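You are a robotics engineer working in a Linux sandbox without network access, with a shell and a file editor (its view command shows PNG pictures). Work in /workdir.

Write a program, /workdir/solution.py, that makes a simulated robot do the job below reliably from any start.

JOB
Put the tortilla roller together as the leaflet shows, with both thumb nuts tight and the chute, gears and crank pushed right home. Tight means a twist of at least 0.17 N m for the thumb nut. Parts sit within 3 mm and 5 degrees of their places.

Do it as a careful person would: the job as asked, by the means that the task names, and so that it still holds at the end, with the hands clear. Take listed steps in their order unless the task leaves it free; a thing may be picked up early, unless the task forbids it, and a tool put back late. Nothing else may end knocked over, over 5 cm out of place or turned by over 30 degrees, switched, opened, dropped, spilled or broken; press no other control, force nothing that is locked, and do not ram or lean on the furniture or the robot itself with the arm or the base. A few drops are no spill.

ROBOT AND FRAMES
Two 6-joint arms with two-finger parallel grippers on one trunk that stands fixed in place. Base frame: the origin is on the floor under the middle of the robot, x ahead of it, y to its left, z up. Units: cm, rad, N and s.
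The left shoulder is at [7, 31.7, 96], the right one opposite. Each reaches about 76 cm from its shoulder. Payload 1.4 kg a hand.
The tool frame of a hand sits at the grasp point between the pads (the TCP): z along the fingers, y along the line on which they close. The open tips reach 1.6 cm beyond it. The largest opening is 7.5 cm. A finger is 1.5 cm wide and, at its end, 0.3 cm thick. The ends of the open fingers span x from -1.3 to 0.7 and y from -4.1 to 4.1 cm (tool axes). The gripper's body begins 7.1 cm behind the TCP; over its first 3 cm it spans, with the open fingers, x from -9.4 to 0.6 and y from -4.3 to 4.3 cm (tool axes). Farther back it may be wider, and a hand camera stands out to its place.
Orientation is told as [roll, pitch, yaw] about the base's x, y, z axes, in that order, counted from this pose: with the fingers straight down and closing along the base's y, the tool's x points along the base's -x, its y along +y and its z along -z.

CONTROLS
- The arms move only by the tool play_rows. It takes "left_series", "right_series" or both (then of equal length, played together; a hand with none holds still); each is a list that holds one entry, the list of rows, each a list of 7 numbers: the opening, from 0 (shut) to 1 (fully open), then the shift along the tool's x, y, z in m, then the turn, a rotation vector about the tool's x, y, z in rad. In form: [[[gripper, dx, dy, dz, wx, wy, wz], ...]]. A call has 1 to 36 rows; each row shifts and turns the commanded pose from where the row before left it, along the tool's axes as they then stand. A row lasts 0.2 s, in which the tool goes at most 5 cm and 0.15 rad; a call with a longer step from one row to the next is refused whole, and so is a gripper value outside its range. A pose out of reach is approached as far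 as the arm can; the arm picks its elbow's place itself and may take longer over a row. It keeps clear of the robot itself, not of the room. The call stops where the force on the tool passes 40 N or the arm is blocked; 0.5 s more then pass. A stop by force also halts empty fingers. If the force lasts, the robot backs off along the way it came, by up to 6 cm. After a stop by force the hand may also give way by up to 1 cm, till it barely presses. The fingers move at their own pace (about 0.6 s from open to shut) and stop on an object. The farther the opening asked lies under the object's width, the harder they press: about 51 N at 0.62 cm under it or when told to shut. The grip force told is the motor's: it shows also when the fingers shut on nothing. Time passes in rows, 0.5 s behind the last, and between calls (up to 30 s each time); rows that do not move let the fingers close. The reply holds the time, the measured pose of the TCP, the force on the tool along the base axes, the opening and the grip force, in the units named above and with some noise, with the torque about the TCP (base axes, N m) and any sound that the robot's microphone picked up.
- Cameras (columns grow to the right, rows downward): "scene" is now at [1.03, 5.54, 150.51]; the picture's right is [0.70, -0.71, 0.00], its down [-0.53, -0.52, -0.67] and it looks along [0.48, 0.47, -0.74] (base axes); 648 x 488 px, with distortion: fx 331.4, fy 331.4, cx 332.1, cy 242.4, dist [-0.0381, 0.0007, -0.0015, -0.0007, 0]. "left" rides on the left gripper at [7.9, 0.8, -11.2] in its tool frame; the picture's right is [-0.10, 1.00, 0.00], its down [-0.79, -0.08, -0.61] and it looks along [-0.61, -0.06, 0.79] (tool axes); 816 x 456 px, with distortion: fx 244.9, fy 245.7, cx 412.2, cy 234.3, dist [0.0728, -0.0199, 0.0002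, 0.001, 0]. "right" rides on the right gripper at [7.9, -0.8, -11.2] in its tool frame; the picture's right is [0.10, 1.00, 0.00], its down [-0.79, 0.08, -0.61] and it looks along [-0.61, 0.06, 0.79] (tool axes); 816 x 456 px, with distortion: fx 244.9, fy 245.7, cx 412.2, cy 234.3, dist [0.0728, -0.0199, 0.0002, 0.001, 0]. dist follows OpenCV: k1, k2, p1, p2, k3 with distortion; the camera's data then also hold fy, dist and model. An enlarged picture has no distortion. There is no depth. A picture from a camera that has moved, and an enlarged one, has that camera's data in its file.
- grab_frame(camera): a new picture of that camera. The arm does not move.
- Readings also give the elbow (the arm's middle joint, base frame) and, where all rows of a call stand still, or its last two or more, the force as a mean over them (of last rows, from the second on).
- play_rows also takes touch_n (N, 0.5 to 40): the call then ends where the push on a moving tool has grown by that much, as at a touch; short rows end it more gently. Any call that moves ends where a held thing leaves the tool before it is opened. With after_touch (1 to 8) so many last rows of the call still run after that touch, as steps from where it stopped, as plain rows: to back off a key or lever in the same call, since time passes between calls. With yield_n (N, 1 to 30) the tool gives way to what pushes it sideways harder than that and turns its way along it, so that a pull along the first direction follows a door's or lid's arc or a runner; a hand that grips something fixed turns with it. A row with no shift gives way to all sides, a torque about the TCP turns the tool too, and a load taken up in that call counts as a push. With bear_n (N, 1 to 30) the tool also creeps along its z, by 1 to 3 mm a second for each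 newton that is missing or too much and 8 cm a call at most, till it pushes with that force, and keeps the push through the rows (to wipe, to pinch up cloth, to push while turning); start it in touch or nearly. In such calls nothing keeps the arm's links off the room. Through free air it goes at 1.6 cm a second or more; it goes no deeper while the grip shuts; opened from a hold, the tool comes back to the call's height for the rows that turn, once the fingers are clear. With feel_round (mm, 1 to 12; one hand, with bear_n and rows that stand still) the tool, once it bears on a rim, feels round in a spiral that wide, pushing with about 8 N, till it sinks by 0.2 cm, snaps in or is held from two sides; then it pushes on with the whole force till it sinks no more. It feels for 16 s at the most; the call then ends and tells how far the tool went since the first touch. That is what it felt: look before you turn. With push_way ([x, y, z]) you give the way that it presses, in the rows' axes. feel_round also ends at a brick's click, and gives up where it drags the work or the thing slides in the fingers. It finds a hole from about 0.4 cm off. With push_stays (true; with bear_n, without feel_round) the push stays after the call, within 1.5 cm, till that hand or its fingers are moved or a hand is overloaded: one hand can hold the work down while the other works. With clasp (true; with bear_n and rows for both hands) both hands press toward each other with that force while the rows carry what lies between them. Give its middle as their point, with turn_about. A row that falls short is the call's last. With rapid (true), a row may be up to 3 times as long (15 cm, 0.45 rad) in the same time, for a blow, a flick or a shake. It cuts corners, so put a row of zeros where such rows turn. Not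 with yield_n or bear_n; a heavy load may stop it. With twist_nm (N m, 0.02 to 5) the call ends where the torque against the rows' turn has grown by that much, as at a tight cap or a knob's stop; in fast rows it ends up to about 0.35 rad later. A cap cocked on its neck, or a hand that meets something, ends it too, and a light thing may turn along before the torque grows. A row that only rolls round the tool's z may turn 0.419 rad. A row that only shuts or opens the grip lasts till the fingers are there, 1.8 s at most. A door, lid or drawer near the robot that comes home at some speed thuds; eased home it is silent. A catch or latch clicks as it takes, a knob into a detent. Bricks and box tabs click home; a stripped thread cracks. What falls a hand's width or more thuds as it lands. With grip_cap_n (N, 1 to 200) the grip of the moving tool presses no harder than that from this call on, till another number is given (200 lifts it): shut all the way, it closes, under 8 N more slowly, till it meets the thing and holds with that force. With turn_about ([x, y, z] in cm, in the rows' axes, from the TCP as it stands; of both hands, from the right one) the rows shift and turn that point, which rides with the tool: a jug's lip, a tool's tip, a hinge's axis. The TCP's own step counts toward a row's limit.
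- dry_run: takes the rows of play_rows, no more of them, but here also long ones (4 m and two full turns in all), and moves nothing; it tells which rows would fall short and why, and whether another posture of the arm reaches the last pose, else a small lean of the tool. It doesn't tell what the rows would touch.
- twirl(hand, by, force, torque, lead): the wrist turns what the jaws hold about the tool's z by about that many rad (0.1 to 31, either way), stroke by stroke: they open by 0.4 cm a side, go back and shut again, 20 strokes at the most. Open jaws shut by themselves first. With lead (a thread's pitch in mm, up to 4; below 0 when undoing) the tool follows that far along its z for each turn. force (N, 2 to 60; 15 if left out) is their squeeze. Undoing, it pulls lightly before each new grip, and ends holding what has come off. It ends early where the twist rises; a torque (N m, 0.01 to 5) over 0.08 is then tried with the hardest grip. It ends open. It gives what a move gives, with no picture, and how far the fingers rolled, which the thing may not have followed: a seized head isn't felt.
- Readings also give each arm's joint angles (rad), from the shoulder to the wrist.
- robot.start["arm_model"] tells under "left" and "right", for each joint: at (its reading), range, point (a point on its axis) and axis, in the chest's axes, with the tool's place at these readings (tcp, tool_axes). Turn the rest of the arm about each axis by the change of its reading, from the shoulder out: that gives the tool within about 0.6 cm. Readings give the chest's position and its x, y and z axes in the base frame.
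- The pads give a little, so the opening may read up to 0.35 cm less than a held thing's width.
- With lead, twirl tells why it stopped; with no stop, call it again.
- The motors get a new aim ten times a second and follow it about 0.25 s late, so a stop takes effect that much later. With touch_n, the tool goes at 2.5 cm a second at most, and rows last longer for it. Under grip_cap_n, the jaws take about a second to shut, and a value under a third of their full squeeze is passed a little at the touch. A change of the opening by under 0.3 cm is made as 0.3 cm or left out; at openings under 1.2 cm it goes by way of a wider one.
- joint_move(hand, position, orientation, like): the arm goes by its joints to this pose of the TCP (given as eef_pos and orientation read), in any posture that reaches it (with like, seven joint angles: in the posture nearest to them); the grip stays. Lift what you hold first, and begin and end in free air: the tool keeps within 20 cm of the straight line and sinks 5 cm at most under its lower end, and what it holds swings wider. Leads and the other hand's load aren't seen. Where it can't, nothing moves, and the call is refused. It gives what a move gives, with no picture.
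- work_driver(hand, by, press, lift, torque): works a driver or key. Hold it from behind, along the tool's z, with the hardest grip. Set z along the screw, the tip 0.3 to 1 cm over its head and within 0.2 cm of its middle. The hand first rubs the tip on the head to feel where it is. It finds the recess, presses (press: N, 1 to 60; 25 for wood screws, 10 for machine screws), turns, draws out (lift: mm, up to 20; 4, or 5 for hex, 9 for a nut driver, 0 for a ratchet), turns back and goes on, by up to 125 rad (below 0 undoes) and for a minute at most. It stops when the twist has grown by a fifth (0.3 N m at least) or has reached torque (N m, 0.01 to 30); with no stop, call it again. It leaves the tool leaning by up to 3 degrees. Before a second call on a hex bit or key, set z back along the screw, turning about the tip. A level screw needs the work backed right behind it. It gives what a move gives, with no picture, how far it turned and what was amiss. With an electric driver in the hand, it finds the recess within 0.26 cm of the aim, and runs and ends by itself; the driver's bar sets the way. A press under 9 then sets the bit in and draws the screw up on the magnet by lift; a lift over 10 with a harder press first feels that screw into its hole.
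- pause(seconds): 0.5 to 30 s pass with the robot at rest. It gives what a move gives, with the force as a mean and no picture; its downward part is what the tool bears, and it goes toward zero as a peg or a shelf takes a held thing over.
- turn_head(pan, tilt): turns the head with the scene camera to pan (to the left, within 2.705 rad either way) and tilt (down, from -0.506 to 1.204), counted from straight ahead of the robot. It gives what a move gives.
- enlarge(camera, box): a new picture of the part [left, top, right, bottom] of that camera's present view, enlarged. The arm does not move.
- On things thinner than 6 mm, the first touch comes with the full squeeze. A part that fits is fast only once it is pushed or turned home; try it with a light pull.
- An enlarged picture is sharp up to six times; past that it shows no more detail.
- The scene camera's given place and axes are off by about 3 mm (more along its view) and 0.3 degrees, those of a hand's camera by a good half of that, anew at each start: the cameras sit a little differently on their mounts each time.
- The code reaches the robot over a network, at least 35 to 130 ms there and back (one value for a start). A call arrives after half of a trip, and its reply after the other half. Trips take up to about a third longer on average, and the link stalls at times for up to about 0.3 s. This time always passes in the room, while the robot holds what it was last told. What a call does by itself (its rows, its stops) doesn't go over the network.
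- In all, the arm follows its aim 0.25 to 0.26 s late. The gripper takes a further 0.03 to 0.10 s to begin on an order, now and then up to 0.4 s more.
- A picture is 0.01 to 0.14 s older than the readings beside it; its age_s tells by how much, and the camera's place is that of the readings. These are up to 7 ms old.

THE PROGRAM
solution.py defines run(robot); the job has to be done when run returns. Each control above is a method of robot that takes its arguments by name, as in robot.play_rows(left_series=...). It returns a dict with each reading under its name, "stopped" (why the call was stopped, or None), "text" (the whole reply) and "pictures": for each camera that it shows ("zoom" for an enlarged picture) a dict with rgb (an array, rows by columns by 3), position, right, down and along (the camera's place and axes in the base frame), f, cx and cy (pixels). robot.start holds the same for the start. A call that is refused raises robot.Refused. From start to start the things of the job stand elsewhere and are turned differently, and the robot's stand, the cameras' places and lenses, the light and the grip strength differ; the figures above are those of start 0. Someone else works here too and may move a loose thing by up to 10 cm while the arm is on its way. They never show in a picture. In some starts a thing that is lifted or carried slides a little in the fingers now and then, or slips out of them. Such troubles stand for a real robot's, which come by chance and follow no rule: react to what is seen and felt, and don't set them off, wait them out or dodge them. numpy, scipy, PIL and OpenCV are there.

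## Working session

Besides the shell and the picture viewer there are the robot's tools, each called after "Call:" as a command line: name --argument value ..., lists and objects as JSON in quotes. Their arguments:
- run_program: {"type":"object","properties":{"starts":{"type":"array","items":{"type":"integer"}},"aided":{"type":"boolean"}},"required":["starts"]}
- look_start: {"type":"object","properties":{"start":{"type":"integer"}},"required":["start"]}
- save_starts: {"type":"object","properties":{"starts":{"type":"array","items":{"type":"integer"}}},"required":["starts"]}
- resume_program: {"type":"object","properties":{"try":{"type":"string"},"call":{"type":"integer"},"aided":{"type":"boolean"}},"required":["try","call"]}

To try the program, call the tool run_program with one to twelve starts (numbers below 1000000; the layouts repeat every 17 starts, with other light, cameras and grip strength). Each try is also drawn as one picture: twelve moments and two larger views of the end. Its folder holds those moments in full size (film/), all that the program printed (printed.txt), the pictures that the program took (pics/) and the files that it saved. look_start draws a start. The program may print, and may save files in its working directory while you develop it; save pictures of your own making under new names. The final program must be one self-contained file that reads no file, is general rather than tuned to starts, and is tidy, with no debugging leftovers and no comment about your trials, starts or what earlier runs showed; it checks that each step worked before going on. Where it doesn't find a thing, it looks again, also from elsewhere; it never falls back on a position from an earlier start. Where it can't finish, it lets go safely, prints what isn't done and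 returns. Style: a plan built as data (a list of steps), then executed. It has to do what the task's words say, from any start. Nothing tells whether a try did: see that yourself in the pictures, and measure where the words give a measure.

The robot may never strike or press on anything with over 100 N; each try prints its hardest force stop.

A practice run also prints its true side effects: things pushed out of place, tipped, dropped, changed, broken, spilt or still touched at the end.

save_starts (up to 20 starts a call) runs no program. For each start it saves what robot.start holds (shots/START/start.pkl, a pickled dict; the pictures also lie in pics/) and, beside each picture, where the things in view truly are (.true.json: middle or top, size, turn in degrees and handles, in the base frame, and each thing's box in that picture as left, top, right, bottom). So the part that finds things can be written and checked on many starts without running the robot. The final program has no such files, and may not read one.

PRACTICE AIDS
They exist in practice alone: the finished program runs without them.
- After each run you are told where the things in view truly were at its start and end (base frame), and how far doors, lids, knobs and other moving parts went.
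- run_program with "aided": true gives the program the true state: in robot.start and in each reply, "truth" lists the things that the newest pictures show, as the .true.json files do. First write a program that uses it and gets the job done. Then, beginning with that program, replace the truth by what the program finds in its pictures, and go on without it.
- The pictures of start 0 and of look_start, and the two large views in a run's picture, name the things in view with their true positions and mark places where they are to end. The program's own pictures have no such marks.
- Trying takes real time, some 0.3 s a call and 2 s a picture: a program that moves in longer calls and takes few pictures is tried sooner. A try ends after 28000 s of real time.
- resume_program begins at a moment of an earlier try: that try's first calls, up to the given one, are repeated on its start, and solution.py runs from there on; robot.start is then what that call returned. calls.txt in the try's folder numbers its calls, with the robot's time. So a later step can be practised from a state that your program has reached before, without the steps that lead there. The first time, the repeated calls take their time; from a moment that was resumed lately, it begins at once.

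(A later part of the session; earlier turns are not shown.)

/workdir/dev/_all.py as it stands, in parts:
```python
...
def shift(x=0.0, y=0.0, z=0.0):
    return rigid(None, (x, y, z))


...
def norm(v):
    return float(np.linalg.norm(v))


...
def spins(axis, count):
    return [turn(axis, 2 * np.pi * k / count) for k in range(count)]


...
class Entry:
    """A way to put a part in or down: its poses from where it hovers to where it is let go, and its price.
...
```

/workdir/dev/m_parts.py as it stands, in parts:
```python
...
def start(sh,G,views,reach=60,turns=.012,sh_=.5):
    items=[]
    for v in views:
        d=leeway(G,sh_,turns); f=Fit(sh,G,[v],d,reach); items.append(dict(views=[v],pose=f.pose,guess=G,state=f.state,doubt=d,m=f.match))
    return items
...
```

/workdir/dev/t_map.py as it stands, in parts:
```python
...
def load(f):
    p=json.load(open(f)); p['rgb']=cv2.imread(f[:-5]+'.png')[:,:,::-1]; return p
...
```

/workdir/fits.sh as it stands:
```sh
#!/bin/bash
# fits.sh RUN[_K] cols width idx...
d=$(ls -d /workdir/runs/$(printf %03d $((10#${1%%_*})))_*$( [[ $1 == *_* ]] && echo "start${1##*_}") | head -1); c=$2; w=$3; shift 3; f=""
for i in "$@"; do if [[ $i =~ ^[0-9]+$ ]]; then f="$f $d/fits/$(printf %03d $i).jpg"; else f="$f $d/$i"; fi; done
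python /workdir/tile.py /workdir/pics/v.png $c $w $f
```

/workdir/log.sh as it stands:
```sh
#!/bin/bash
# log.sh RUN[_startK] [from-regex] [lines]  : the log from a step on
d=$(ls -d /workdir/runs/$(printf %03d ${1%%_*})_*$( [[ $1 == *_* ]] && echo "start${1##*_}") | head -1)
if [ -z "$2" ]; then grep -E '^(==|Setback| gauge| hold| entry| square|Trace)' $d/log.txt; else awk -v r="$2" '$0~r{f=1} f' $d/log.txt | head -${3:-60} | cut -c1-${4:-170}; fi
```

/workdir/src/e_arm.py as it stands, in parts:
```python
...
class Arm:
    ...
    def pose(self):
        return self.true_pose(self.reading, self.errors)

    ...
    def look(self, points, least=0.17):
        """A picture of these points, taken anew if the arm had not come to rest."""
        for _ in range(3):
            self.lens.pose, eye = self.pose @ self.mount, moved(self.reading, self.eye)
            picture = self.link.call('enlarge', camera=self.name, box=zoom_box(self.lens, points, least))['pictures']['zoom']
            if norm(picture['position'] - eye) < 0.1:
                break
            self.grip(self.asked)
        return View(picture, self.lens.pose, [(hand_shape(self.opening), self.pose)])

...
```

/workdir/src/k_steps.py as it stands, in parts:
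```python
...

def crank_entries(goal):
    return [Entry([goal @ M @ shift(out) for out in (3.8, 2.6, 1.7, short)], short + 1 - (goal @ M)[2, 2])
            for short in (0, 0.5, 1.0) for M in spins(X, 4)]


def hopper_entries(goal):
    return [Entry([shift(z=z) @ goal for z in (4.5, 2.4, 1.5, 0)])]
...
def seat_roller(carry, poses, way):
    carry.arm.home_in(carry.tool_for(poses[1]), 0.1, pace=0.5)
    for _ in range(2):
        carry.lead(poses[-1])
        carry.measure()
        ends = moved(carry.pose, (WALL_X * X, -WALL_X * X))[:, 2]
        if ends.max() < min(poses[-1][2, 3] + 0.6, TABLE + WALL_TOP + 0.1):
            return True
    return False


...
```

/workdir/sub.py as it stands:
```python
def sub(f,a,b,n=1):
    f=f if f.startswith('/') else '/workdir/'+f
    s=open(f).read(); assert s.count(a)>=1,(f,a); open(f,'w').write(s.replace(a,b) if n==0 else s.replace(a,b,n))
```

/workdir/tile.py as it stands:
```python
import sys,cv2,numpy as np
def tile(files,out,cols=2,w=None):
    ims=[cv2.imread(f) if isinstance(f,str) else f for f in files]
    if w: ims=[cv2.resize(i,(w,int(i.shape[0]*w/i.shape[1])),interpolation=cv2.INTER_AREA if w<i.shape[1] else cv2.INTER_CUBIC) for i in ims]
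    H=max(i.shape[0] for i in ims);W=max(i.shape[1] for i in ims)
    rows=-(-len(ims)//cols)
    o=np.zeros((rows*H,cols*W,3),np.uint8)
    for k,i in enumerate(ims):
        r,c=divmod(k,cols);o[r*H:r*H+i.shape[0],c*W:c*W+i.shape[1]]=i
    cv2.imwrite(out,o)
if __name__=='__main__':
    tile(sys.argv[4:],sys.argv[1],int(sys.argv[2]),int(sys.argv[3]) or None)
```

Call:
run_program --starts '[1,2,4,7,8,10,14,15,16]'

```text
start 1: the program ran to its end; ended at 2002 s after 1639 calls; force stops 0; side effects: tr crank is still touched; picture: runs/047_start1/film.png
truly, at the start (base frame, cm): tortilla chute middle [59.4, -10.7, 76.9], turned -92.0 degrees; plain roller middle [64.6, 35.9, 76.8], turned -87.0 degrees; forming roller middle [57.4, 35.1, 76.8], turned -87.0 degrees; bearing bar middle [69.0, 6.9, 75.0], turned -161.0 degrees; bearing bar middle [36.7, 12.9, 75.0], turned -118.0 degrees; roller gear middle [47.0, 42.5, 76.8], turned -55.0 degrees; roller gear middle [36.5, 26.2, 76.0], turned -37.0 degrees; roller crank middle [38.6, -25.3, 75.1], turned -92.0 degrees; dough hopper middle [54.3, -29.0, 77.9], turned -119.0 degrees; thumb nut middle [37.8, 6.0, 74.8], turned -88.0 degrees; thumb nut middle [41.1, -8.3, 74.8], turned 109.0 degrees; drying board middle [57.2, 35.3, 74.7], turned -87.0 degrees
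truly, at the end (base frame, cm): tortilla chute middle [53.4, 7.8, 78.1], turned -90.0 degrees; plain roller middle [56.6, 8.3, 83.5], turned -90.0 degrees; forming roller middle [52.4, 7.9, 83.5], turned -90.0 degrees; bearing bar middle [54.5, 0.2, 85.2], turned -90.0 degrees; bearing bar middle [54.5, 15.8, 85.2], turned -90.0 degrees; roller gear middle [52.4, 17.5, 83.4], turned -90.0 degrees; roller gear middle [56.6, 17.5, 83.4], turned 90.0 degrees; roller crank middle [55.5, -3.9, 84.6], turned -90.0 degrees; dough hopper middle [54.3, -29.0, 77.9], turned -119.0 degrees; thumb nut middle [54.5, 15.8, 87.0], turned -145.0 degrees; thumb nut middle [54.5, 0.2, 87.0], turned 80.0 degrees; tortilla roller leaflet middle [85.2, 12.1, 87.3], turned -93.0 degrees; drying board middle [57.2, 35.3, 74.7], turned -87.0 degrees
Setback at "put a bearing bar on the right wall": the bar is not held well.
Setback at "put a bearing bar on the right wall": the bar is not held well.
Setback at "put the crank on the forming roller": the crank does not go in.
Traceback (most recent call last):
RuntimeError: time cap
== put the crank on the forming roller AFTER SETBACK (call 1389, t=1762, real 2880)
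undone 3

start 2: the program ran to its end; ended at 1159 s after 867 calls; force stops 0; side effects: none; picture: runs/047_start2/film.png
truly, at the start (base frame, cm): tortilla chute middle [53.6, -9.5, 76.9], turned 94.0 degrees; plain roller middle [65.6, 35.8, 76.0], turned -77.0 degrees; forming roller middle [43.8, 34.6, 76.8], turned -84.0 degrees; bearing bar middle [41.7, -3.7, 75.0], turned -5.0 degrees; bearing bar middle [44.9, -33.2, 75.0], turned -145.0 degrees; roller gear middle [35.8, 50.7, 76.1], turned 1.0 degrees; roller gear middle [35.5, 39.8, 76.8], turned -19.0 degrees; roller crank middle [38.2, -17.8, 75.1], turned -98.0 degrees; dough hopper middle [65.8, -27.7, 77.9], turned 169.0 degrees; thumb nut middle [39.8, 18.6, 74.8], turned 95.0 degrees; thumb nut middle [40.8, 5.1, 74.8], turned 139.0 degrees; drying board middle [43.5, 34.8, 74.7], turned -84.0 degrees
truly, at the end (base frame, cm): tortilla chute middle [53.4, 7.8, 78.1], turned -90.0 degrees; plain roller middle [56.6, 8.3, 83.5], turned -90.0 degrees; forming roller middle [52.4, 7.7, 83.5], turned -90.0 degrees; bearing bar middle [54.5, 15.9, 85.2], turned 89.0 degrees; bearing bar middle [54.5, 0.2, 85.2], turned -90.0 degrees; roller gear middle [52.4, 17.6, 83.4], turned -90.0 degrees; roller gear middle [56.6, 17.5, 83.4], turned 89.0 degrees; roller crank middle [55.5, -4.0, 84.4], turned -91.0 degrees; dough hopper middle [54.6, 7.9, 87.1], turned -90.0 degrees; thumb nut middle [54.5, 15.8, 87.0], turned 120.0 degrees; thumb nut middle [54.5, 0.2, 87.0], turned 141.0 degrees; drying board middle [43.6, 34.8, 74.7], turned -84.0 degrees
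== end (call 865, t=1158, real 1872)
undone 0

start 4: the program ran to its end; ended at 1913 s after 1496 calls; force stops 0; side effects: none; picture: runs/047_start4/film.png
truly, at the start (base frame, cm): tortilla chute middle [57.0, -10.9, 76.9], turned -78.0 degrees; plain roller middle [60.1, 36.4, 76.8], turned -77.0 degrees; forming roller middle [53.2, 34.3, 76.8], turned -77.0 degrees; bearing bar middle [35.6, 17.8, 75.0], turned -171.0 degrees; bearing bar middle [37.9, -11.1, 75.0], turned 47.0 degrees; roller gear middle [44.2, 52.5, 76.1], turned -1.0 degrees; roller gear middle [45.5, 34.9, 76.8], turned 70.0 degrees; roller crank middle [40.3, -20.3, 75.1], turned -81.0 degrees; dough hopper middle [62.4, -29.6, 77.9], turned 179.0 degrees; thumb nut middle [37.2, 6.4, 74.8], turned -78.0 degrees; thumb nut middle [38.1, 2.0, 74.8], turned -18.0 degrees; drying board middle [52.9, 34.5, 74.7], turned -77.0 degrees
truly, at the end (base frame, cm): tortilla chute middle [53.4, 7.8, 78.1], turned -90.0 degrees; plain roller middle [56.6, 8.4, 83.5], turned -90.0 degrees; forming roller middle [52.4, 7.9, 83.5], turned -90.0 degrees; bearing bar middle [54.5, 15.8, 85.2], turned -90.0 degrees; bearing bar middle [54.5, 0.2, 85.2], turned 90.0 degrees; roller gear middle [52.4, 17.7, 83.4], turned -90.0 degrees; roller gear middle [56.6, 17.5, 83.4], turned -90.0 degrees; roller crank middle [38.9, 12.8, 75.1], turned -107.0 degrees; dough hopper middle [62.4, -29.6, 77.9], turned 179.0 degrees; thumb nut middle [54.5, 15.8, 87.0], turned -40.0 degrees; thumb nut middle [54.5, 0.2, 87.0], turned -123.0 degrees; drying board middle [51.0, 33.9, 74.7], turned -79.0 degrees
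Setback at "lay the forming roller in the front slots": the forming roller is not where it was.
Setback at "lay the forming roller in the front slots": the forming roller is not where it was.
Setback at "put the crank on the forming roller": the left arm was stopped: stopped in row 5 (left hand): the held thing left the tool; the commanded pose is now the measured one.
Setback at "put the crank on the forming roller": the left arm was stopped: stopped in row 6 (left hand): the held thing left the tool; the commanded pose is now the measured one.
Setback at "put the crank on the forming roller": the hand met something on its way to the crank.
== end (call 1493, t=1908, real 2980)
undone 3

start 7: the program ran to its end; ended at 1130 s after 744 calls; force stops 0; side effects: none; picture: runs/047_start7/film.png
truly, at the start (base frame, cm): tortilla chute middle [55.4, -14.8, 76.9], turned -94.0 degrees; plain roller middle [75.9, 40.2, 76.0], turned 111.0 degrees; forming roller middle [56.0, 29.6, 76.8], turned -77.0 degrees; bearing bar middle [36.9, 15.2, 75.0], turned 140.0 degrees; bearing bar middle [42.8, -12.0, 75.0], turned -34.0 degrees; roller gear middle [36.4, 28.0, 76.0], turned 69.0 degrees; roller gear middle [49.6, 24.7, 76.8], turned -77.0 degrees; roller crank middle [42.7, -30.2, 75.1], turned -77.0 degrees; dough hopper middle [58.2, -32.9, 77.9], turned 78.0 degrees; thumb nut middle [41.6, 4.8, 74.8], turned -101.0 degrees; thumb nut middle [38.6, -0.6, 74.8], turned -127.0 degrees; drying board middle [55.8, 29.7, 74.7], turned -77.0 degrees
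truly, at the end (base frame, cm): tortilla chute middle [53.4, 2.8, 78.1], turned -90.0 degrees; plain roller middle [56.6, 3.2, 83.5], turned -90.0 degrees; forming roller middle [52.4, 2.8, 83.5], turned -90.0 degrees; bearing bar middle [54.5, 10.8, 85.2], turned 90.0 degrees; bearing bar middle [54.5, -4.8, 85.2], turned -90.0 degrees; roller gear middle [52.4, 12.5, 83.4], turned -90.0 degrees; roller gear middle [56.7, 12.5, 83.4], turned -90.0 degrees; roller crank middle [55.5, -8.9, 84.4], turned -90.0 degrees; dough hopper middle [54.5, 2.8, 87.1], turned 91.0 degrees; thumb nut middle [54.5, -4.8, 87.0], turned -102.0 degrees; thumb nut middle [54.5, 10.8, 87.0], turned -105.0 degrees
Setback at "lay the plain roller in the rear slots": the plain roller is not held well.
== end (call 742, t=1130, real 1747)
undone 0

start 8: the program ran to its end; ended at 2000 s after 1722 calls; force stops 0; side effects: none; picture: runs/047_start8/film.png
truly, at the start (base frame, cm): tortilla chute middle [59.6, -10.2, 76.9], turned 124.0 degrees; plain roller middle [71.1, 27.2, 76.0], turned 83.0 degrees; forming roller middle [51.5, 32.5, 76.8], turned -79.0 degrees; bearing bar middle [33.3, 6.2, 75.0], turned 153.0 degrees; bearing bar middle [43.1, -0.7, 75.0], turned 45.0 degrees; roller gear middle [43.6, 34.7, 76.8], turned -79.0 degrees; roller gear middle [45.8, 22.3, 76.8], turned 105.0 degrees; roller crank middle [42.3, -9.4, 75.1], turned -84.0 degrees; dough hopper middle [58.2, -30.5, 77.9], turned -136.0 degrees; thumb nut middle [34.9, 13.5, 74.8], turned 149.0 degrees; thumb nut middle [40.9, 6.8, 74.8], turned -167.0 degrees; drying board middle [51.3, 32.6, 74.7], turned -79.0 degrees
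truly, at the end (base frame, cm): tortilla chute middle [53.4, 7.8, 78.1], turned -90.0 degrees; plain roller middle [56.6, 8.4, 83.5], turned -90.0 degrees; forming roller middle [52.4, 7.9, 83.5], turned -90.0 degrees; bearing bar middle [54.5, 15.8, 85.2], turned -90.0 degrees; bearing bar middle [54.5, 0.2, 85.2], turned 90.0 degrees; roller gear middle [52.4, 17.6, 83.4], turned 90.0 degrees; roller gear middle [56.7, 17.6, 83.4], turned 90.0 degrees; roller crank middle [55.9, -13.8, 75.1], turned 179.0 degrees; dough hopper middle [58.2, -30.5, 77.9], turned -136.0 degrees; thumb nut middle [54.5, 15.8, 87.0], turned 79.0 degrees; thumb nut middle [54.5, 0.2, 87.0], turned 129.0 degrees; tortilla roller leaflet middle [82.2, 10.7, 87.3], turned -92.0 degrees; drying board middle [51.3, 32.6, 74.7], turned -79.0 degrees
Setback at "put the crank on the forming roller": the crank does not go in.
Traceback (most recent call last):
RuntimeError: time cap
== put the crank on the forming roller AFTER SETBACK (call 1398, t=1678, real 2647)
undone 3

start 10: the program ran to its end; ended at 773 s after 551 calls; force stops 0; side effects: none; picture: runs/047_start10/film.png
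truly, at the start (base frame, cm): tortilla chute middle [57.5, -11.4, 76.9], turned -79.0 degrees; plain roller middle [69.9, 33.0, 76.0], turned -102.0 degrees; forming roller middle [44.8, 36.7, 76.8], turned -80.0 degrees; bearing bar middle [32.3, -1.8, 75.0], turned 171.0 degrees; bearing bar middle [38.1, -3.6, 75.0], turned 170.0 degrees; roller gear middle [37.1, 36.8, 76.8], turned -90.0 degrees; roller gear middle [38.0, 32.2, 76.8], turned -80.0 degrees; roller crank middle [40.8, -20.4, 75.1], turned -61.0 degrees; dough hopper middle [57.9, -28.5, 77.9], turned 87.0 degrees; thumb nut middle [36.5, 14.5, 74.8], turned 12.0 degrees; thumb nut middle [37.5, 4.4, 74.8], turned 103.0 degrees; drying board middle [44.5, 36.8, 74.7], turned -80.0 degrees
truly, at the end (base frame, cm): tortilla chute middle [53.5, 7.8, 78.1], turned -90.0 degrees; plain roller middle [56.6, 8.3, 83.5], turned -90.0 degrees; forming roller middle [52.4, 7.8, 83.5], turned -90.0 degrees; bearing bar middle [54.5, 0.1, 85.2], turned -93.0 degrees; bearing bar middle [54.5, 15.8, 85.2], turned -90.0 degrees; roller gear middle [37.2, 36.8, 76.8], turned -90.0 degrees; roller gear middle [38.0, 32.2, 76.8], turned -80.0 degrees; roller crank middle [40.8, -20.4, 75.1], turned -61.0 degrees; dough hopper middle [57.9, -28.5, 77.9], turned 87.0 degrees; thumb nut middle [54.5, 15.8, 87.0], turned 40.0 degrees; thumb nut middle [54.4, 4.9, 85.9], turned 18.0 degrees; drying board middle [44.5, 36.8, 74.7], turned -80.0 degrees
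Setback at "start a thumb nut on the right stud": the nut is not in its place.
Setback at "start a thumb nut on the right stud": no nut is to be seen.
Setback at "start a thumb nut on the right stud": no nut is to be seen.
== end (call 549, t=773, real 1304)
undone 9

start 14: the program ran to its end; ended at 1220 s after 749 calls; force stops 0; side effects: none; picture: runs/047_start14/film.png
truly, at the start (base frame, cm): tortilla chute middle [57.5, -11.5, 76.9], turned -89.0 degrees; plain roller middle [65.8, 24.5, 76.0], turned 48.0 degrees; forming roller middle [51.2, 35.3, 76.8], turned -90.0 degrees; bearing bar middle [66.2, 0.9, 75.1], turned -152.0 degrees; bearing bar middle [38.7, -6.0, 75.0], turned 148.0 degrees; roller gear middle [43.9, 33.1, 76.8], turned 83.0 degrees; roller gear middle [44.7, 27.1, 76.8], turned 142.0 degrees; roller crank middle [40.1, -23.7, 75.1], turned -112.0 degrees; dough hopper middle [55.5, -29.7, 77.9], turned 80.0 degrees; thumb nut middle [38.1, 18.4, 74.8], turned 39.0 degrees; thumb nut middle [34.4, 12.3, 74.8], turned 6.0 degrees; drying board middle [51.0, 35.5, 74.7], turned -90.0 degrees
truly, at the end (base frame, cm): tortilla chute middle [53.4, 7.9, 78.1], turned -89.0 degrees; plain roller middle [56.6, 8.2, 83.5], turned -90.0 degrees; forming roller middle [52.4, 7.8, 83.5], turned -90.0 degrees; bearing bar middle [54.5, 0.1, 85.2], turned 86.0 degrees; bearing bar middle [54.5, 15.7, 85.2], turned -91.0 degrees; roller gear middle [52.4, 17.5, 83.4], turned 90.0 degrees; roller gear middle [56.6, 17.4, 83.4], turned 90.0 degrees; roller crank middle [55.4, -4.0, 84.5], turned -93.0 degrees; dough hopper middle [54.6, 8.1, 87.1], turned 90.0 degrees; thumb nut middle [54.5, 15.8, 87.0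], turned 26.0 degrees; thumb nut middle [54.5, 0.2, 87.0], turned -32.0 degrees; drying board middle [51.1, 35.5, 74.7], turned -90.0 degrees
Setback at "put the crank on the forming roller": the hand met something on its way to the crank.
== end (call 747, t=1220, real 1958)
undone 0

start 15: the program ran to its end; ended at 1185 s after 839 calls; force stops 0; side effects: none; picture: runs/047_start15/film.png
truly, at the start (base frame, cm): tortilla chute middle [54.1, -13.3, 76.9], turned 88.0 degrees; plain roller middle [67.2, 27.8, 76.0], turned 85.0 degrees; forming roller middle [49.2, 39.5, 76.8], turned -86.0 degrees; bearing bar middle [49.4, 19.3, 75.0], turned 115.0 degrees; bearing bar middle [41.6, 1.8, 75.0], turned 13.0 degrees; roller gear middle [41.6, 42.7, 76.8], turned -86.0 degrees; roller gear middle [42.0, 35.8, 76.8], turned -86.0 degrees; roller crank middle [39.5, -16.4, 75.1], turned -65.0 degrees; dough hopper middle [58.8, -29.8, 77.9], turned -87.0 degrees; thumb nut middle [38.4, 16.8, 74.8], turned 139.0 degrees; thumb nut middle [34.2, 6.6, 74.8], turned -12.0 degrees; drying board middle [49.0, 39.7, 74.7], turned -86.0 degrees
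truly, at the end (base frame, cm): tortilla chute middle [53.4, 7.8, 78.1], turned -90.0 degrees; plain roller middle [56.6, 8.2, 83.5], turned -90.0 degrees; forming roller middle [52.4, 7.8, 83.5], turned -90.0 degrees; bearing bar middle [54.5, 0.2, 85.2], turned 90.0 degrees; bearing bar middle [54.5, 15.7, 85.2], turned 90.0 degrees; roller gear middle [52.5, 17.4, 83.4], turned 90.0 degrees; roller gear middle [56.6, 17.4, 83.4], turned 90.0 degrees; roller crank middle [53.0, -4.0, 86.6], turned -91.0 degrees; dough hopper middle [54.5, 8.0, 87.1], turned -90.0 degrees; thumb nut middle [54.5, 15.8, 87.0], turned 136.0 degrees; thumb nut middle [54.5, 0.2, 87.0], turned -117.0 degrees; drying board middle [49.0, 39.7, 74.7], turned -86.0 degrees
== end (call 837, t=1184, real 1919)
undone 0

start 16: the program ran to its end; ended at 937 s after 594 calls; force stops 0; side effects: none; picture: runs/047_start16/film.png
truly, at the start (base frame, cm): tortilla chute middle [55.9, -11.2, 76.9], turned -88.0 degrees; plain roller middle [57.6, 37.2, 76.8], turned -101.0 degrees; forming roller middle [50.5, 38.0, 76.8], turned -101.0 degrees; bearing bar middle [36.7, 5.0, 75.0], turned -28.0 degrees; bearing bar middle [45.1, -29.9, 75.0], turned -25.0 degrees; roller gear middle [42.9, 36.4, 76.8], turned 10.0 degrees; roller gear middle [41.1, 21.0, 76.0], turned 35.0 degrees; roller crank middle [38.2, -14.1, 75.1], turned -82.0 degrees; dough hopper middle [63.2, -30.4, 77.9], turned 94.0 degrees; thumb nut middle [37.7, 12.4, 74.8], turned 52.0 degrees; thumb nut middle [43.5, -5.3, 74.8], turned -38.0 degrees; drying board middle [50.3, 38.3, 74.7], turned -101.0 degrees
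truly, at the end (base frame, cm): tortilla chute middle [53.3, 8.0, 78.1], turned -89.0 degrees; plain roller middle [56.6, 8.2, 83.5], turned -90.0 degrees; forming roller middle [52.4, 7.9, 83.5], turned -90.0 degrees; bearing bar middle [54.5, 15.8, 85.2], turned 90.0 degrees; bearing bar middle [54.5, 0.2, 85.2], turned 90.0 degrees; roller gear middle [52.4, 17.5, 83.4], turned -90.0 degrees; roller gear middle [56.6, 17.5, 83.4], turned 90.0 degrees; roller crank middle [55.5, -4.0, 84.4], turned -90.0 degrees; dough hopper middle [54.6, 8.0, 87.1], turned 90.0 degrees; thumb nut middle [54.5, 15.8, 87.0], turned -16.0 degrees; thumb nut middle [54.5, 0.2, 87.0], turned -90.0 degrees; drying board middle [50.3, 38.3, 74.7], turned -101.0 degrees
== end (call 592, t=936, real 1584)
undone 0
```

```bash
cd /workdir; ./log.sh 47_8 '== put the crank' 120 | grep -v NOTE | cut -c1-150
```

```text
== put the crank on the forming roller (call 837, t=1163, real 1794)
   fit#377 frame m=0.76 w=0.74 n=522 d=[ 0.04 -0.02 -0.09] [ 0.2  0.1 -0.1] 0.2s
   fit#378 other m=0.63 w=0.50 n=422 d=[-0.07 -0.16  0.01] [ 0.1 -2.   0.1] 0.1s
   fit#379 other m=0.63 w=0.51 n=422 d=[-0.07 -0.16  0.01] [ -0. -17.   0.] 0.1s
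   fit#380 other m=0.50 w=0.36 n=418 d=[-0.1   0.16  0.05] [  0.1 -31.5  -0.1] 0.1s
   fit#381 other m=0.36 w=0.25 n=428 d=[-0.14  0.06  0.1 ] [ -0.1 -32.8   0.3] 0.1s
   fit#382 other m=0.52 w=0.36 n=415 d=[-0.09  0.17  0.04] [ 0.5 28.1  0.1] 0.1s
   fit#383 other m=0.63 w=0.51 n=423 d=[-0.07 -0.16  0.02] [ 0.2 13.   0.1] 0.1s
 square 2.0
 hold crank right cost=4.1 w=2.1 p=[ 17.3 -15.6   1.6] z=[-0.76 -0.08 -0.65] y=[ 0.11 -0.99 -0.  ]
   fit#384 frame m=0.67 w=0.65 n=399 d=[-0.26 -0.01 -0.29] [-0.2  0.7  0.3] 0.2s
   fit#385 crank m=0.68 w=0.58 n=597 d=[ 0.01 -0.14 -0.05] [ 0.3 -0.5 -0.3] 0.3s
 hold crank right cost=6.2 w=2.1 p=[ 17.3 -15.6   1.7] z=[-0.64 -0.06 -0.77] y=[ 0.1  -0.99 -0.01]
   fit#386 crank m=0.70 w=0.61 n=577 d=[-0.04  0.13  0.07] [0.2 0.1 0.2] 0.1s
  grip 2.03
  grip 2.03
  grip 2.03
  grip 2.03
   fit#387 crank m=0.68 w=0.56 n=543 d=[-0.    0.02  0.01] [ 0.  -0.5  0. ] 0.1s
 entry final=True cost=1.0 p=[11.4 -2.1 10.1] z=[-0.64  0.02 -0.77] y=[-0.   -1.   -0.03]
  grip 2.03
  grip 2.03
  grip 2.03
   fit#388 frame m=0.71 w=0.68 n=401 d=[-0.1   0.01  0.01] [0.1 0.2 0.1] 0.2s
   fit#389 crank m=0.73 w=0.66 n=545 d=[0.01 0.   0.01] [-0.   0.1  0.2] 0.1s
  at [12.51 -1.85  9.51] [92.3 -0.7  0.2] True
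  grip 2.03
  grip 2.03
  grip 2.03
   fit#390 frame m=0.71 w=0.70 n=414 d=[ 0.03 -0.01  0.07] [ 0.1 -0.  -0. ] 0.1s
   fit#391 crank m=0.74 w=0.66 n=544 d=[0.01 0.   0.01] [0.  0.1 0.2] 0.1s
  at [12.45 -2.27  9.27] [91.6 -0.1 -0.1] True
  grip 2.03
  grip 2.03
  grip 2.03
   fit#392 frame m=0.70 w=0.67 n=391 d=[-0.02  0.01  0.02] [ 0.  0. -0.] 0.1s
   fit#393 crank m=0.74 w=0.66 n=545 d=[0.01 0.   0.01] [0.  0.2 0.2] 0.1s
  at [12.44 -2.09  9.61] [92.4  0.1  0.1] True
  grip 2.03
  grip 2.03
  grip 2.03
   fit#394 frame m=0.69 w=0.68 n=369 d=[-0.11  0.09 -0.02] [0.1 0.1 0.3] 0.1s
   fit#395 crank m=0.72 w=0.64 n=542 d=[ 0.01 -0.    0.01] [0.  0.2 0.2] 0.1s
  at [11.28 -2.06  9.6 ] [92.1  0.  -0.3] True
  grip 2.03
  grip 2.03
  grip 2.03
   fit#396 frame m=0.67 w=0.65 n=329 d=[ 0.06 -0.03  0.02] [-0.  -0.1  0.1] 0.1s
   fit#397 crank m=0.70 w=0.65 n=540 d=[0.01 0.   0.01] [0.1 0.2 0.2] 0.1s
  at [10.38 -2.12  9.4 ] [91.8 -0.3  0.4] True
   call915 right {'touch_n': 9} p=[52.43, -3.59, 85.24] f=[3.6, -0.5, 1.3] tq=[0.01, 0.1, -0.05] o=2.03 g=53.6 stopped in row 6 (right hand): the forc
  led [ 9.76 -2.08  9.38] [91.3 -2.2  0.5] f=[ 3.6 -0.5  1.3]
  grip 2.03
  grip 2.03
  grip 2.03
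   fit#398 frame m=0.69 w=0.67 n=346 d=[-0.05  0.   -0.04] [-0.1  0.1  0.2] 0.1s
   fit#399 crank m=0.69 w=0.64 n=533 d=[0.   0.   0.01] [0.1 0.2 0.2] 0.1s
  at [ 9.75 -2.05  9.4 ] [91.3 -2.2  0.3] True
   call922 right {'touch_n': 9} p=[52.46, -3.51, 85.2] f=[4.3, -0.3, 1.7] tq=[0.01, 0.06, -0.04] o=2.03 g=53.7 stopped in row 5 (right hand): the forc
  led [ 9.67 -2.06  9.39] [89.6 -2.4  0.2] f=[ 4.3 -0.3  1.7]
  grip 2.03
  grip 2.03
  grip 2.03
   fit#400 frame m=0.69 w=0.68 n=337 d=[-0.03  0.07 -0.01] [-0.1  0.   0.1] 0.2s
   fit#401 crank m=0.70 w=0.65 n=533 d=[ 0.   -0.    0.01] [0.2 0.2 0.2] 0.1s
  at [ 9.74 -2.05  9.39] [89.7 -2.3  0.1] True
   call929 right {'touch_n': 9} p=[52.25, -3.46, 85.26] f=[-6.2, -2.3, 1.4] tq=[0.02, -0.03, -0.08] o=2.03 g=53.9 stopped in row 7 (right hand): the f
  led [ 9.69 -2.17  9.33] [93.7 -3.3  0.1] f=[-6.2 -2.3  1.4]
  grip 2.03
  grip 2.03
  grip 2.03
   fit#402 frame m=0.67 w=0.64 n=345 d=[-0.04  0.    0.02] [0.1 0.2 0. ] 0.1s
   fit#403 crank m=0.69 w=0.65 n=536 d=[ 0.   -0.01 -0.03] [1.1 0.5 0. ] 0.1s
  grip 2.03
  grip 2.03
  grip 2.03
   fit#404 crank m=0.69 w=0.66 n=547 d=[-0.   -0.01  0.03] [ 1.2  0.5 -0.1] 0.1s
  at [ 9.69 -2.16  9.41] [93.3 -2.4 -0.7] True
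 entry final=True cost=1.0 p=[11.3 -2.1 10.1] z=[-0.63  0.03 -0.78] y=[ 0.   -1.   -0.04]
  grip 2.03
  grip 2.03
  grip 2.03
   fit#405 frame m=0.72 w=0.69 n=418 d=[ 0.02 -0.07  0.02] [-0.   0.1 -0.1] 0.1s
   fit#406 crank m=0.73 w=0.65 n=541 d=[0.01 0.   0.  ] [-0.  -0.   0.1] 0.1s
  at [12.36 -1.99  9.59] [92.4  0.4 -0. ] True
  grip 2.03
  grip 2.03
  grip 2.03
   fit#407 frame m=0.70 w=0.68 n=404 d=[-0.02  0.04 -0.06] [-0.  0.  0.] 0.1s
   fit#408 crank m=0.70 w=0.61 n=541 d=[0.01 0.   0.  ] [-0.  0.  0.] 0.1s
  at [11.2  -2.1   9.59] [92.2 -0.1  0. ] True
  grip 2.03
  grip 2.03
  grip 2.03
   fit#409 frame m=0.69 w=0.67 n=388 d=[-0.02  0.03  0.03] [ 0.1  0.  -0. ] 0.1s
   fit#410 crank m=0.70 w=0.66 n=540 d=[0.01 0.01 0.  ] [0. 0. 0.] 0.1s
  at [10.48 -2.17  9.45] [92.2 -0.2 -0. ] True
   call965 right {'touch_n': 9} p=[52.4, -3.45, 85.26] f=[-0.1, -0.4, 1.9] tq=[0.01, 0.09, -0.05] o=2.03 g=53.7 stopped in row 7 (right hand): the for
  led [ 9.69 -2.07  9.41] [90.8 -3.   0.4] f=[-0.1 -0.4  1.9]
  grip 2.03
  grip 2.03
  grip 2.03
   fit#411 frame m=0.69 w=0.65 n=363 d=[-0.02  0.02  0.01] [ 0.1 -0.   0.2] 0.1s
   fit#412 crank m=0.70 w=0.64 n=534 d=[0.01 0.   0.  ] [0. 0. 0.] 0.1s
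  at [ 9.71 -2.06  9.42] [90.7 -3.2  0.4] True
   call972 right {'touch_n': 9} p=[52.44, -3.46, 85.24] f=[3.0, -0.3, 2.7] tq=[-0.01, 0.03, -0.05] o=2.03 g=53.8 stopped in row 5 (right hand): the fo
  led [ 9.7  -2.09  9.44] [88.5 -3.3  0.6] f=[ 3.  -0.3  2.7]
  grip 2.03
  grip 2.03
  grip 2.03
   fit#413 frame m=0.66 w=0.63 n=366 d=[-0.05  0.01  0.03] [0.1 0.  0.2] 0.1s
   fit#414 crank m=0.70 w=0.64 n=533 d=[0.01 0.   0.  ] [0.1 0.1 0. ] 0.1s
  at [ 9.71 -2.09  9.43] [88.4 -3.3  0.5] True
   call979 right {'touch_n': 9} p=[52.23, -3.41, 85.31] f=[-1.3, -1.5, 0.0] tq=[-0.02, 0.07, -0.04] o=2.03 g=54.4 stopped in row 8 (right hand): the f
  led [ 9.68 -2.18  9.37] [93.7 -3.7  0.1] f=[-1.3 -1.5  0. ]
  grip 2.03
  grip 2.03
  grip 2.03
   fit#415 frame m=0.69 w=0.66 n=372 d=[-0.03  0.03 -0.01] [ 0.1  0.1 -0. ] 0.2s
   fit#416 crank m=0.69 w=0.63 n=547 d=[ 0.01 -0.01 -0.04] [ 1.   0.3 -0.1] 0.1s
```

```bash
cd /workdir; for k in 1 2 4 7 8 10 14 15 16; do echo "start $k grips: $(grep -c '^  grip' runs/047_start$k/log.txt) $(tail -1 runs/047_start$k/log.txt | cut -c1-200)"; done; ./log.sh 47_1 '== put the crank' 200 | grep -v 'NOTE\|fit#\|^  grip' | cut -c1-150 | head -24; python - <<'E'
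import pickle,numpy as np
from scipy.spatial.transform import Rotation
for k in range(17):
    s=pickle.load(open(f'/workdir/shots/{k}/start.pkl','rb')); o=[]
    for n in ('left','right'):
        R=Rotation.from_euler('xyz',s[n+'_orientation']).as_matrix()*[-1,1,-1]
        o.append(((np.array(s['pictures'][n]['position'])-s[n+'_eef_pos'])@R).round(2))
    print(k,*o)
E
```

```text
start 1 grips: 356 {'turn_head': 1, 'n_turn_head': 1, 'grab_frame': 1, 'n_grab_frame': 1, 'play_rows': 2026, 'n_play_rows': 967, 'enlarge': 721, 'n_enlarge': 670} cpu 326
start 2 grips: 113 {'turn_head': 1, 'n_turn_head': 1, 'grab_frame': 3, 'n_grab_frame': 2, 'play_rows': 1247, 'n_play_rows': 532, 'enlarge': 393, 'n_enlarge': 332} cpu 124
start 4 grips: 278 {'turn_head': 2, 'n_turn_head': 1, 'grab_frame': 2, 'n_grab_frame': 2, 'play_rows': 1882, 'n_play_rows': 885, 'enlarge': 663, 'n_enlarge': 608} cpu 285
start 7 grips: 72 {'turn_head': 1, 'n_turn_head': 1, 'grab_frame': 3, 'n_grab_frame': 2, 'play_rows': 1084, 'n_play_rows': 446, 'enlarge': 355, 'n_enlarge': 295} cpu 173
start 8 grips: 399 {'turn_head': 2, 'n_turn_head': 1, 'grab_frame': 1, 'n_grab_frame': 1, 'play_rows': 2043, 'n_play_rows': 1037, 'enlarge': 764, 'n_enlarge': 683} cpu 204
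start 10 grips: 39 {'turn_head': 2, 'n_turn_head': 1, 'grab_frame': 2, 'n_grab_frame': 2, 'play_rows': 717, 'n_play_rows': 301, 'enlarge': 295, 'n_enlarge': 247} cpu 162
start 14 grips: 37 {'turn_head': 1, 'n_turn_head': 1, 'grab_frame': 2, 'n_grab_frame': 2, 'play_rows': 1173, 'n_play_rows': 440, 'enlarge': 342, 'n_enlarge': 306} cpu 275
start 15 grips: 117 {'turn_head': 1, 'n_turn_head': 1, 'grab_frame': 2, 'n_grab_frame': 2, 'play_rows': 1261, 'n_play_rows': 513, 'enlarge': 352, 'n_enlarge': 323} cpu 172
start 16 grips: 50 {'turn_head': 2, 'n_turn_head': 1, 'grab_frame': 3, 'n_grab_frame': 2, 'play_rows': 1075, 'n_play_rows': 362, 'enlarge': 277, 'n_enlarge': 229} cpu 112
== put the crank on the forming roller (call 855, t=1284, real 2091)
 square 10.7
 hold crank right cost=4.7 w=2.1 p=[ 32.6 -19.2   1.7] z=[-0.64  0.03 -0.77] y=[-0.04 -1.   -0.  ]
 hold crank right cost=4.8 w=2.1 p=[ 32.8 -19.4   1.7] z=[-0.64  0.02 -0.77] y=[-0.03 -1.    0.01]
 entry final=True cost=1.2 p=[11.5 -2.2 10.1] z=[-0.65  0.13 -0.75] y=[ 0.02 -0.98 -0.18]
  at [12.28 -2.3   9.57] [101.1  -0.7   0.3] True
  at [12.58 -1.97  9.59] [100.8  -0.    0. ] True
  at [11.29 -2.02  9.45] [100.6   0.2  -0.1] True
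  at [10.31 -2.14  9.53] [100.7   0.3  -0.1] True
   call920 right {'touch_n': 9} p=[52.35, -4.34, 84.22] f=[1.3, -0.8, -0.1] tq=[0.01, 0.05, -0.04] o=2.03 g=58.6 stopped in row 6 (right hand): the fo
  led [ 9.77 -2.03  9.45] [100.7  -1.   -0.2] f=[ 1.3 -0.8 -0.1]
  at [ 9.78 -2.04  9.43] [100.7  -1.1  -0.2] True
   call927 right {'touch_n': 9} p=[52.35, -4.3, 84.23] f=[2.0, -0.2, 2.2] tq=[0.02, 0.05, -0.05] o=2.03 g=58.0 stopped in row 5 (right hand): the forc
  led [ 9.72 -2.05  9.43] [98.7 -1.8  0.1] f=[ 2.  -0.2  2.2]
  at [ 9.76 -2.02  9.43] [98.8 -1.8 -0. ] True
   call934 right {'touch_n': 9} p=[52.18, -4.23, 84.21] f=[-1.2, -1.4, -0.1] tq=[0.01, 0.08, -0.06] o=2.03 g=58.3 stopped in row 6 (right hand): the f
  led [ 9.68 -2.13  9.4 ] [102.   -2.7   0.1] f=[-1.2 -1.4 -0.1]
  at [ 9.71 -2.11  9.4 ] [102.2  -2.9   0. ] True
 entry final=True cost=1.2 p=[11.5 -2.2 10.1] z=[-0.65  0.13 -0.75] y=[ 0.02 -0.98 -0.18]
  at [12.39 -2.02  9.67] [100.8   0.2   0.4] True
  at [11.32 -2.11  9.45] [100.9   0.1  -0. ] True
  at [10.34 -2.13  9.44] [100.9   0.   -0. ] True
   call964 right {'touch_n': 9} p=[52.36, -4.43, 84.22] f=[2.7, -0.1, 1.2] tq=[-0.02, 0.09, -0.08] o=2.03 g=58.6 stopped in row 6 (right hand): the fo
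  led [ 9.88 -2.01  9.43] [100.4  -1.8  -0. ] f=[ 2.7 -0.1  1.2]
0 [  7.93   0.79 -11.17] [  7.82  -0.82 -11.04]
1 [  7.96   0.81 -11.17] [  7.8   -0.87 -11.07]
2 [  7.9    0.85 -11.19] [  7.88  -0.85 -11.06]
3 [  7.97   0.75 -11.18] [  7.79  -0.71 -11.05]
4 [  7.92   0.81 -11.18] [  7.85  -0.87 -11.11]
5 [  7.96   0.75 -11.23] [  7.79  -0.78 -11.08]
6 [  7.94   0.79 -11.19] [  7.77  -0.78 -11.06]
7 [  7.92   0.79 -11.2 ] [  7.8   -0.78 -11.08]
8 [  7.98   0.72 -11.16] [  7.83  -0.7  -11.07]
9 [  7.85   0.79 -11.24] [  7.97  -0.82 -11.12]
10 [  7.86   0.78 -11.19] [  7.99  -0.76 -11.04]
11 [  7.95   0.78 -11.21] [  7.82  -0.78 -11.11]
12 [  7.93   0.71 -11.19] [  7.9   -0.68 -11.08]
13 [  7.91   0.83 -11.2 ] [  7.86  -0.87 -11.08]
14 [  7.95   0.76 -11.25] [  7.85  -0.71 -11.1 ]
15 [  7.92   0.72 -11.2 ] [  7.84  -0.66 -11.03]
16 [  7.87   0.74 -11.21] [  7.99  -0.72 -11.11]
```

```bash
cd /workdir; python - <<'E'
from sub import sub
sub('src/e_arm.py',"        for _ in range(3):\n            self.lens.pose, eye","        for _ in range(2):\n            self.lens.pose, eye")
sub('src/e_arm.py',"norm(picture['position'] - eye) < 0.1:","norm(picture['position'] - eye) < 0.22:")
sub('src/k_steps.py','''def crank_entries(goal):
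    return [Entry([goal @ M @ shift(out) for out in (3.8, 2.6, 1.7, short)], short + 1 - (goal @ M)[2, 2])
            for short in (0, 0.5, 1.0) for M in spins(X, 4)]
''','''def crank_entries(goal):
    """The crank may go on its square any way round but with its arm toward the plain roller's end, which stands out."""
    backward = np.cross(Z, goal[:3, 0])
    return [Entry([pose @ shift(out) for out in (3.8, 2.6, 1.7, short)], short + 1 - pose[2, 2])
            for short in (0, 0.5, 1.0) for pose in goal @ np.array(spins(X, 4)) if -pose[:3, 2] @ backward < 0.9]
''')
E
./log.sh 47_4 '== lay the forming' 400 | grep -v '^  grip' | awk '/== put a bearing/{exit} 1' | grep -v 'fit#.* frame' | cut -c1-170 | head -70
```

```text
== lay the forming roller in the front slots (call 131, t=193, real 378)
 hold forming roller left cost=4.2 w=4.0 p=[-26.7  -1.4   3.8] z=[ 0.01 -0.03 -1.  ] y=[-0.22  0.97 -0.03]
   fit#96 forming m=0.34 w=0.13 n=488 d=[ 0.67  0.18 -0.01] [-0.1  1.5 -3.1] 0.1s
   fit#97 forming m=0.71 w=0.63 n=464 d=[-3.11 -0.   -0.11] [ 0.9 -2.2 -0.4] 0.1s
   ends 0.34
   ends 0.43
 hold forming roller left cost=25.3 w=1.2 p=[-19.2  -2.8   3.2] z=[ 0.16  0.04 -0.99] y=[-0.22  0.98  0.01]
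 hold forming roller left cost=22.8 w=1.2 p=[-34.   -6.3   3.4] z=[-0.08  0.34 -0.94] y=[ 0.2  -0.92 -0.35]
   fit#98 forming m=0.46 w=0.27 n=437 d=[-0.73 -0.26  0.23] [-0.2  1.3  1.6] 0.1s
   fit#99 forming m=0.85 w=0.82 n=446 d=[-0.01  0.31 -0.32] [ 1.5 -4.3 -0. ] 0.1s
   ends 0.22
   ends 0.61
 hold forming roller left cost=23.8 w=1.2 p=[-34.3  -6.4   3.1] z=[-0.11  0.41 -0.91] y=[ 0.19 -0.89 -0.42]
   fit#100 forming m=0.85 w=0.83 n=480 d=[ 0.04 -0.1  -0.15] [ 0.6 -1.4 -0. ] 0.1s
   fit#101 forming m=0.83 w=0.82 n=343 d=[ 0.06 -0.03 -0.08] [3.3 0.9 1.1] 0.1s
 entry final=False cost=0.7 p=[-20.  -21.    2.7] z=[-0.06 -0.   -1.  ] y=[-0.01  1.   -0.  ]
   fit#102 forming m=0.74 w=0.73 n=301 d=[-0.08 -0.07 -0.23] [-17.7  -1.8   3.4] 0.1s
   fit#103 forming m=0.74 w=0.72 n=297 d=[-0.08 -0.07 -0.2 ] [-18.2  -1.4   3.4] 0.1s
   fit#104 forming m=0.74 w=0.71 n=297 d=[-0.08 -0.07 -0.18] [-18.5  -0.5   3.3] 0.1s
  led [-26.74 -17.41   1.68] [ -3.4  -8.6 175.6] f=[-1.9  1.  -1.2]
  let go [-26.74 -17.41   1.68] [ -3.4  -8.6 175.6]
 hold forming roller left cost=4.0 w=4.0 p=[-27.6 -21.    3. ] z=[ 0.  0. -1.] y=[-0. -1.  0.]
   fit#105 forming m=0.23 w=0.04 n=534 d=[-1.86  0.56  0.87] [0.4 0.7 0.2] 0.1s
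   fit#106 forming m=0.70 w=0.51 n=478 d=[ 3.35 -0.22 -0.07] [ 1.  -9.4 -2.4] 0.1s
   ends 0.03
   ends 0.39
 hold forming roller left cost=4.6 w=4.0 p=[-27.4 -17.7   2.9] z=[-0.02 -0.01 -1.  ] y=[-0.04 -1.    0.01]
 hold forming roller left cost=4.0 w=4.0 p=[-27.4 -17.7   2.9] z=[-0.02 -0.01 -1.  ] y=[-0.04 -1.    0.01]
   fit#107 forming m=0.43 w=0.40 n=494 d=[-0.37 -0.06 -0.11] [-0.2 -9.3 -3.1] 0.1s
   fit#108 forming m=0.43 w=0.40 n=490 d=[-0.36 -0.07 -0.11] [-0.2 -9.1 -3.1] 0.5s
Setback at "lay the forming roller in the front slots": the forming roller is not where it was.
== lay the forming roller in the front slots AFTER SETBACK (call 152, t=250, real 471)
   ends 0.34
   ends 0.06
 hold forming roller left cost=4.0 w=4.0 p=[-26.8 -17.2   3. ] z=[ 0.02  0.03 -1.  ] y=[-0.03 -1.   -0.03]
   fit#110 forming m=0.41 w=0.36 n=508 d=[-0.86  0.52 -0.18] [  0.1 -17.9  -3.5] 0.1s
   fit#111 forming m=0.41 w=0.37 n=507 d=[-0.86  0.52 -0.18] [  0.1 -18.3  -3.5] 0.1s
Setback at "lay the forming roller in the front slots": the forming roller is not where it was.
== lay the forming roller in the front slots AFTER SETBACK (call 164, t=281, real 537)
   ends 0.33
   ends 0.06
 hold forming roller left cost=4.0 w=4.0 p=[-26.8 -17.2   3. ] z=[ 0.02  0.03 -1.  ] y=[-0.03 -1.   -0.03]
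   fit#113 forming m=0.41 w=0.35 n=508 d=[-0.85  0.52 -0.17] [  0.2 -16.8  -3.3] 0.1s
   fit#114 forming m=0.66 w=0.46 n=504 d=[-0.52  0.46 -0.11] [ 1.3 -1.8 -0.7] 0.1s
   ends 0.03
   ends 0.07
 hold forming roller left cost=4.6 w=4.0 p=[-27.2 -17.7   2.9] z=[-0.01  0.06 -1.  ] y=[-0.04 -1.   -0.06]
   fit#115 forming m=0.70 w=0.48 n=516 d=[-0.02  0.16 -0.14] [ 0.6 -9.5  0. ] 0.1s
   fit#116 forming m=0.69 w=0.46 n=500 d=[ 0.01 -0.19 -0.07] [0.3 0.  0.6] 0.1s
 entry final=True cost=1.8 p=[ 0.  -2.4 11.7] z=[-0.01  0.34 -0.94] y=[0.01 0.94 0.34]
   fit#118 forming m=0.69 w=0.58 n=509 d=[ 0.    0.05 -0.02] [-0.6  0.1 -0.3] 0.1s
   fit#119 forming m=0.67 w=0.53 n=505 d=[-0.01  0.06  0.  ] [-0.5  0.1 -0.3] 0.1s
   fit#120 forming m=0.87 w=0.80 n=47 d=[-0.   -0.11  0.01] [ 0.2 -0.   0. ] 0.0s
  at [ 0.29 -2.5  13.9 ] [19.9 -0.9 -0.2] True
   fit#122 forming m=0.68 w=0.55 n=508 d=[-0.01  0.   -0.  ] [0.1 0.2 0. ] 0.1s
   fit#123 forming m=0.85 w=0.79 n=42 d=[ 0.01 -0.11  0.02] [ 0.1  0.  -0. ] 0.0s
  at [-0.08 -2.   13.93] [19.8 -0.3  0. ] True
  led [-0.08 -2.17 10.68] [19.9  0.1  0. ] f=[ 1.  -0.6 -2.3]
   fit#125 forming m=0.67 w=0.49 n=477 d=[-0.01 -0.07  0.04] [-0.4  0.3 -0.2] 0.1s
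   fit#126 forming m=0.65 w=0.49 n=510 d=[-0.03 -0.09  0.11] [-1.2  0.2 -0.5] 0.1s
   fit#127 forming m=0.83 w=0.76 n=41 d=[-0.05 -0.02 -0.04] [ 0.2 -0.1 -0.2] 0.0s
  at [ 0.03 -2.12 10.77] [19.7 -1.3 -0.2] True
  let go [ 0.03 -2.12 10.77] [19.7 -1.3 -0.2]
   fit#129 forming m=0.51 w=0.45 n=427 d=[-0.   -0.14  0.15] [-0.5 -0.  -0.4] 0.1s
   fit#130 forming m=0.73 w=0.72 n=409 d=[-0.15 -0.06  0.16] [0.2 0.3 0.2] 0.1s
   fit#131 forming m=0.73 w=0.73 n=337 d=[-0.09 -0.06 -0.32] [0.3 0.5 0.3] 0.1s
   fit#132 forming m=0.73 w=0.72 n=407 d=[-0.18 -0.07 -0.7 ] [0.2 0.3 0.2] 0.1s
   fit#133 forming m=0.63 w=0.59 n=421 d=[ 0.15  0.03 -0.93] [ 0.4 -0.3  0.4] 0.1s
   ends 0.02
   ends 0.65
```

```bash
cd /workdir; ./fits.sh 47_4 2 800 96 97 106 107 110 114
```

```text
(no output)
```

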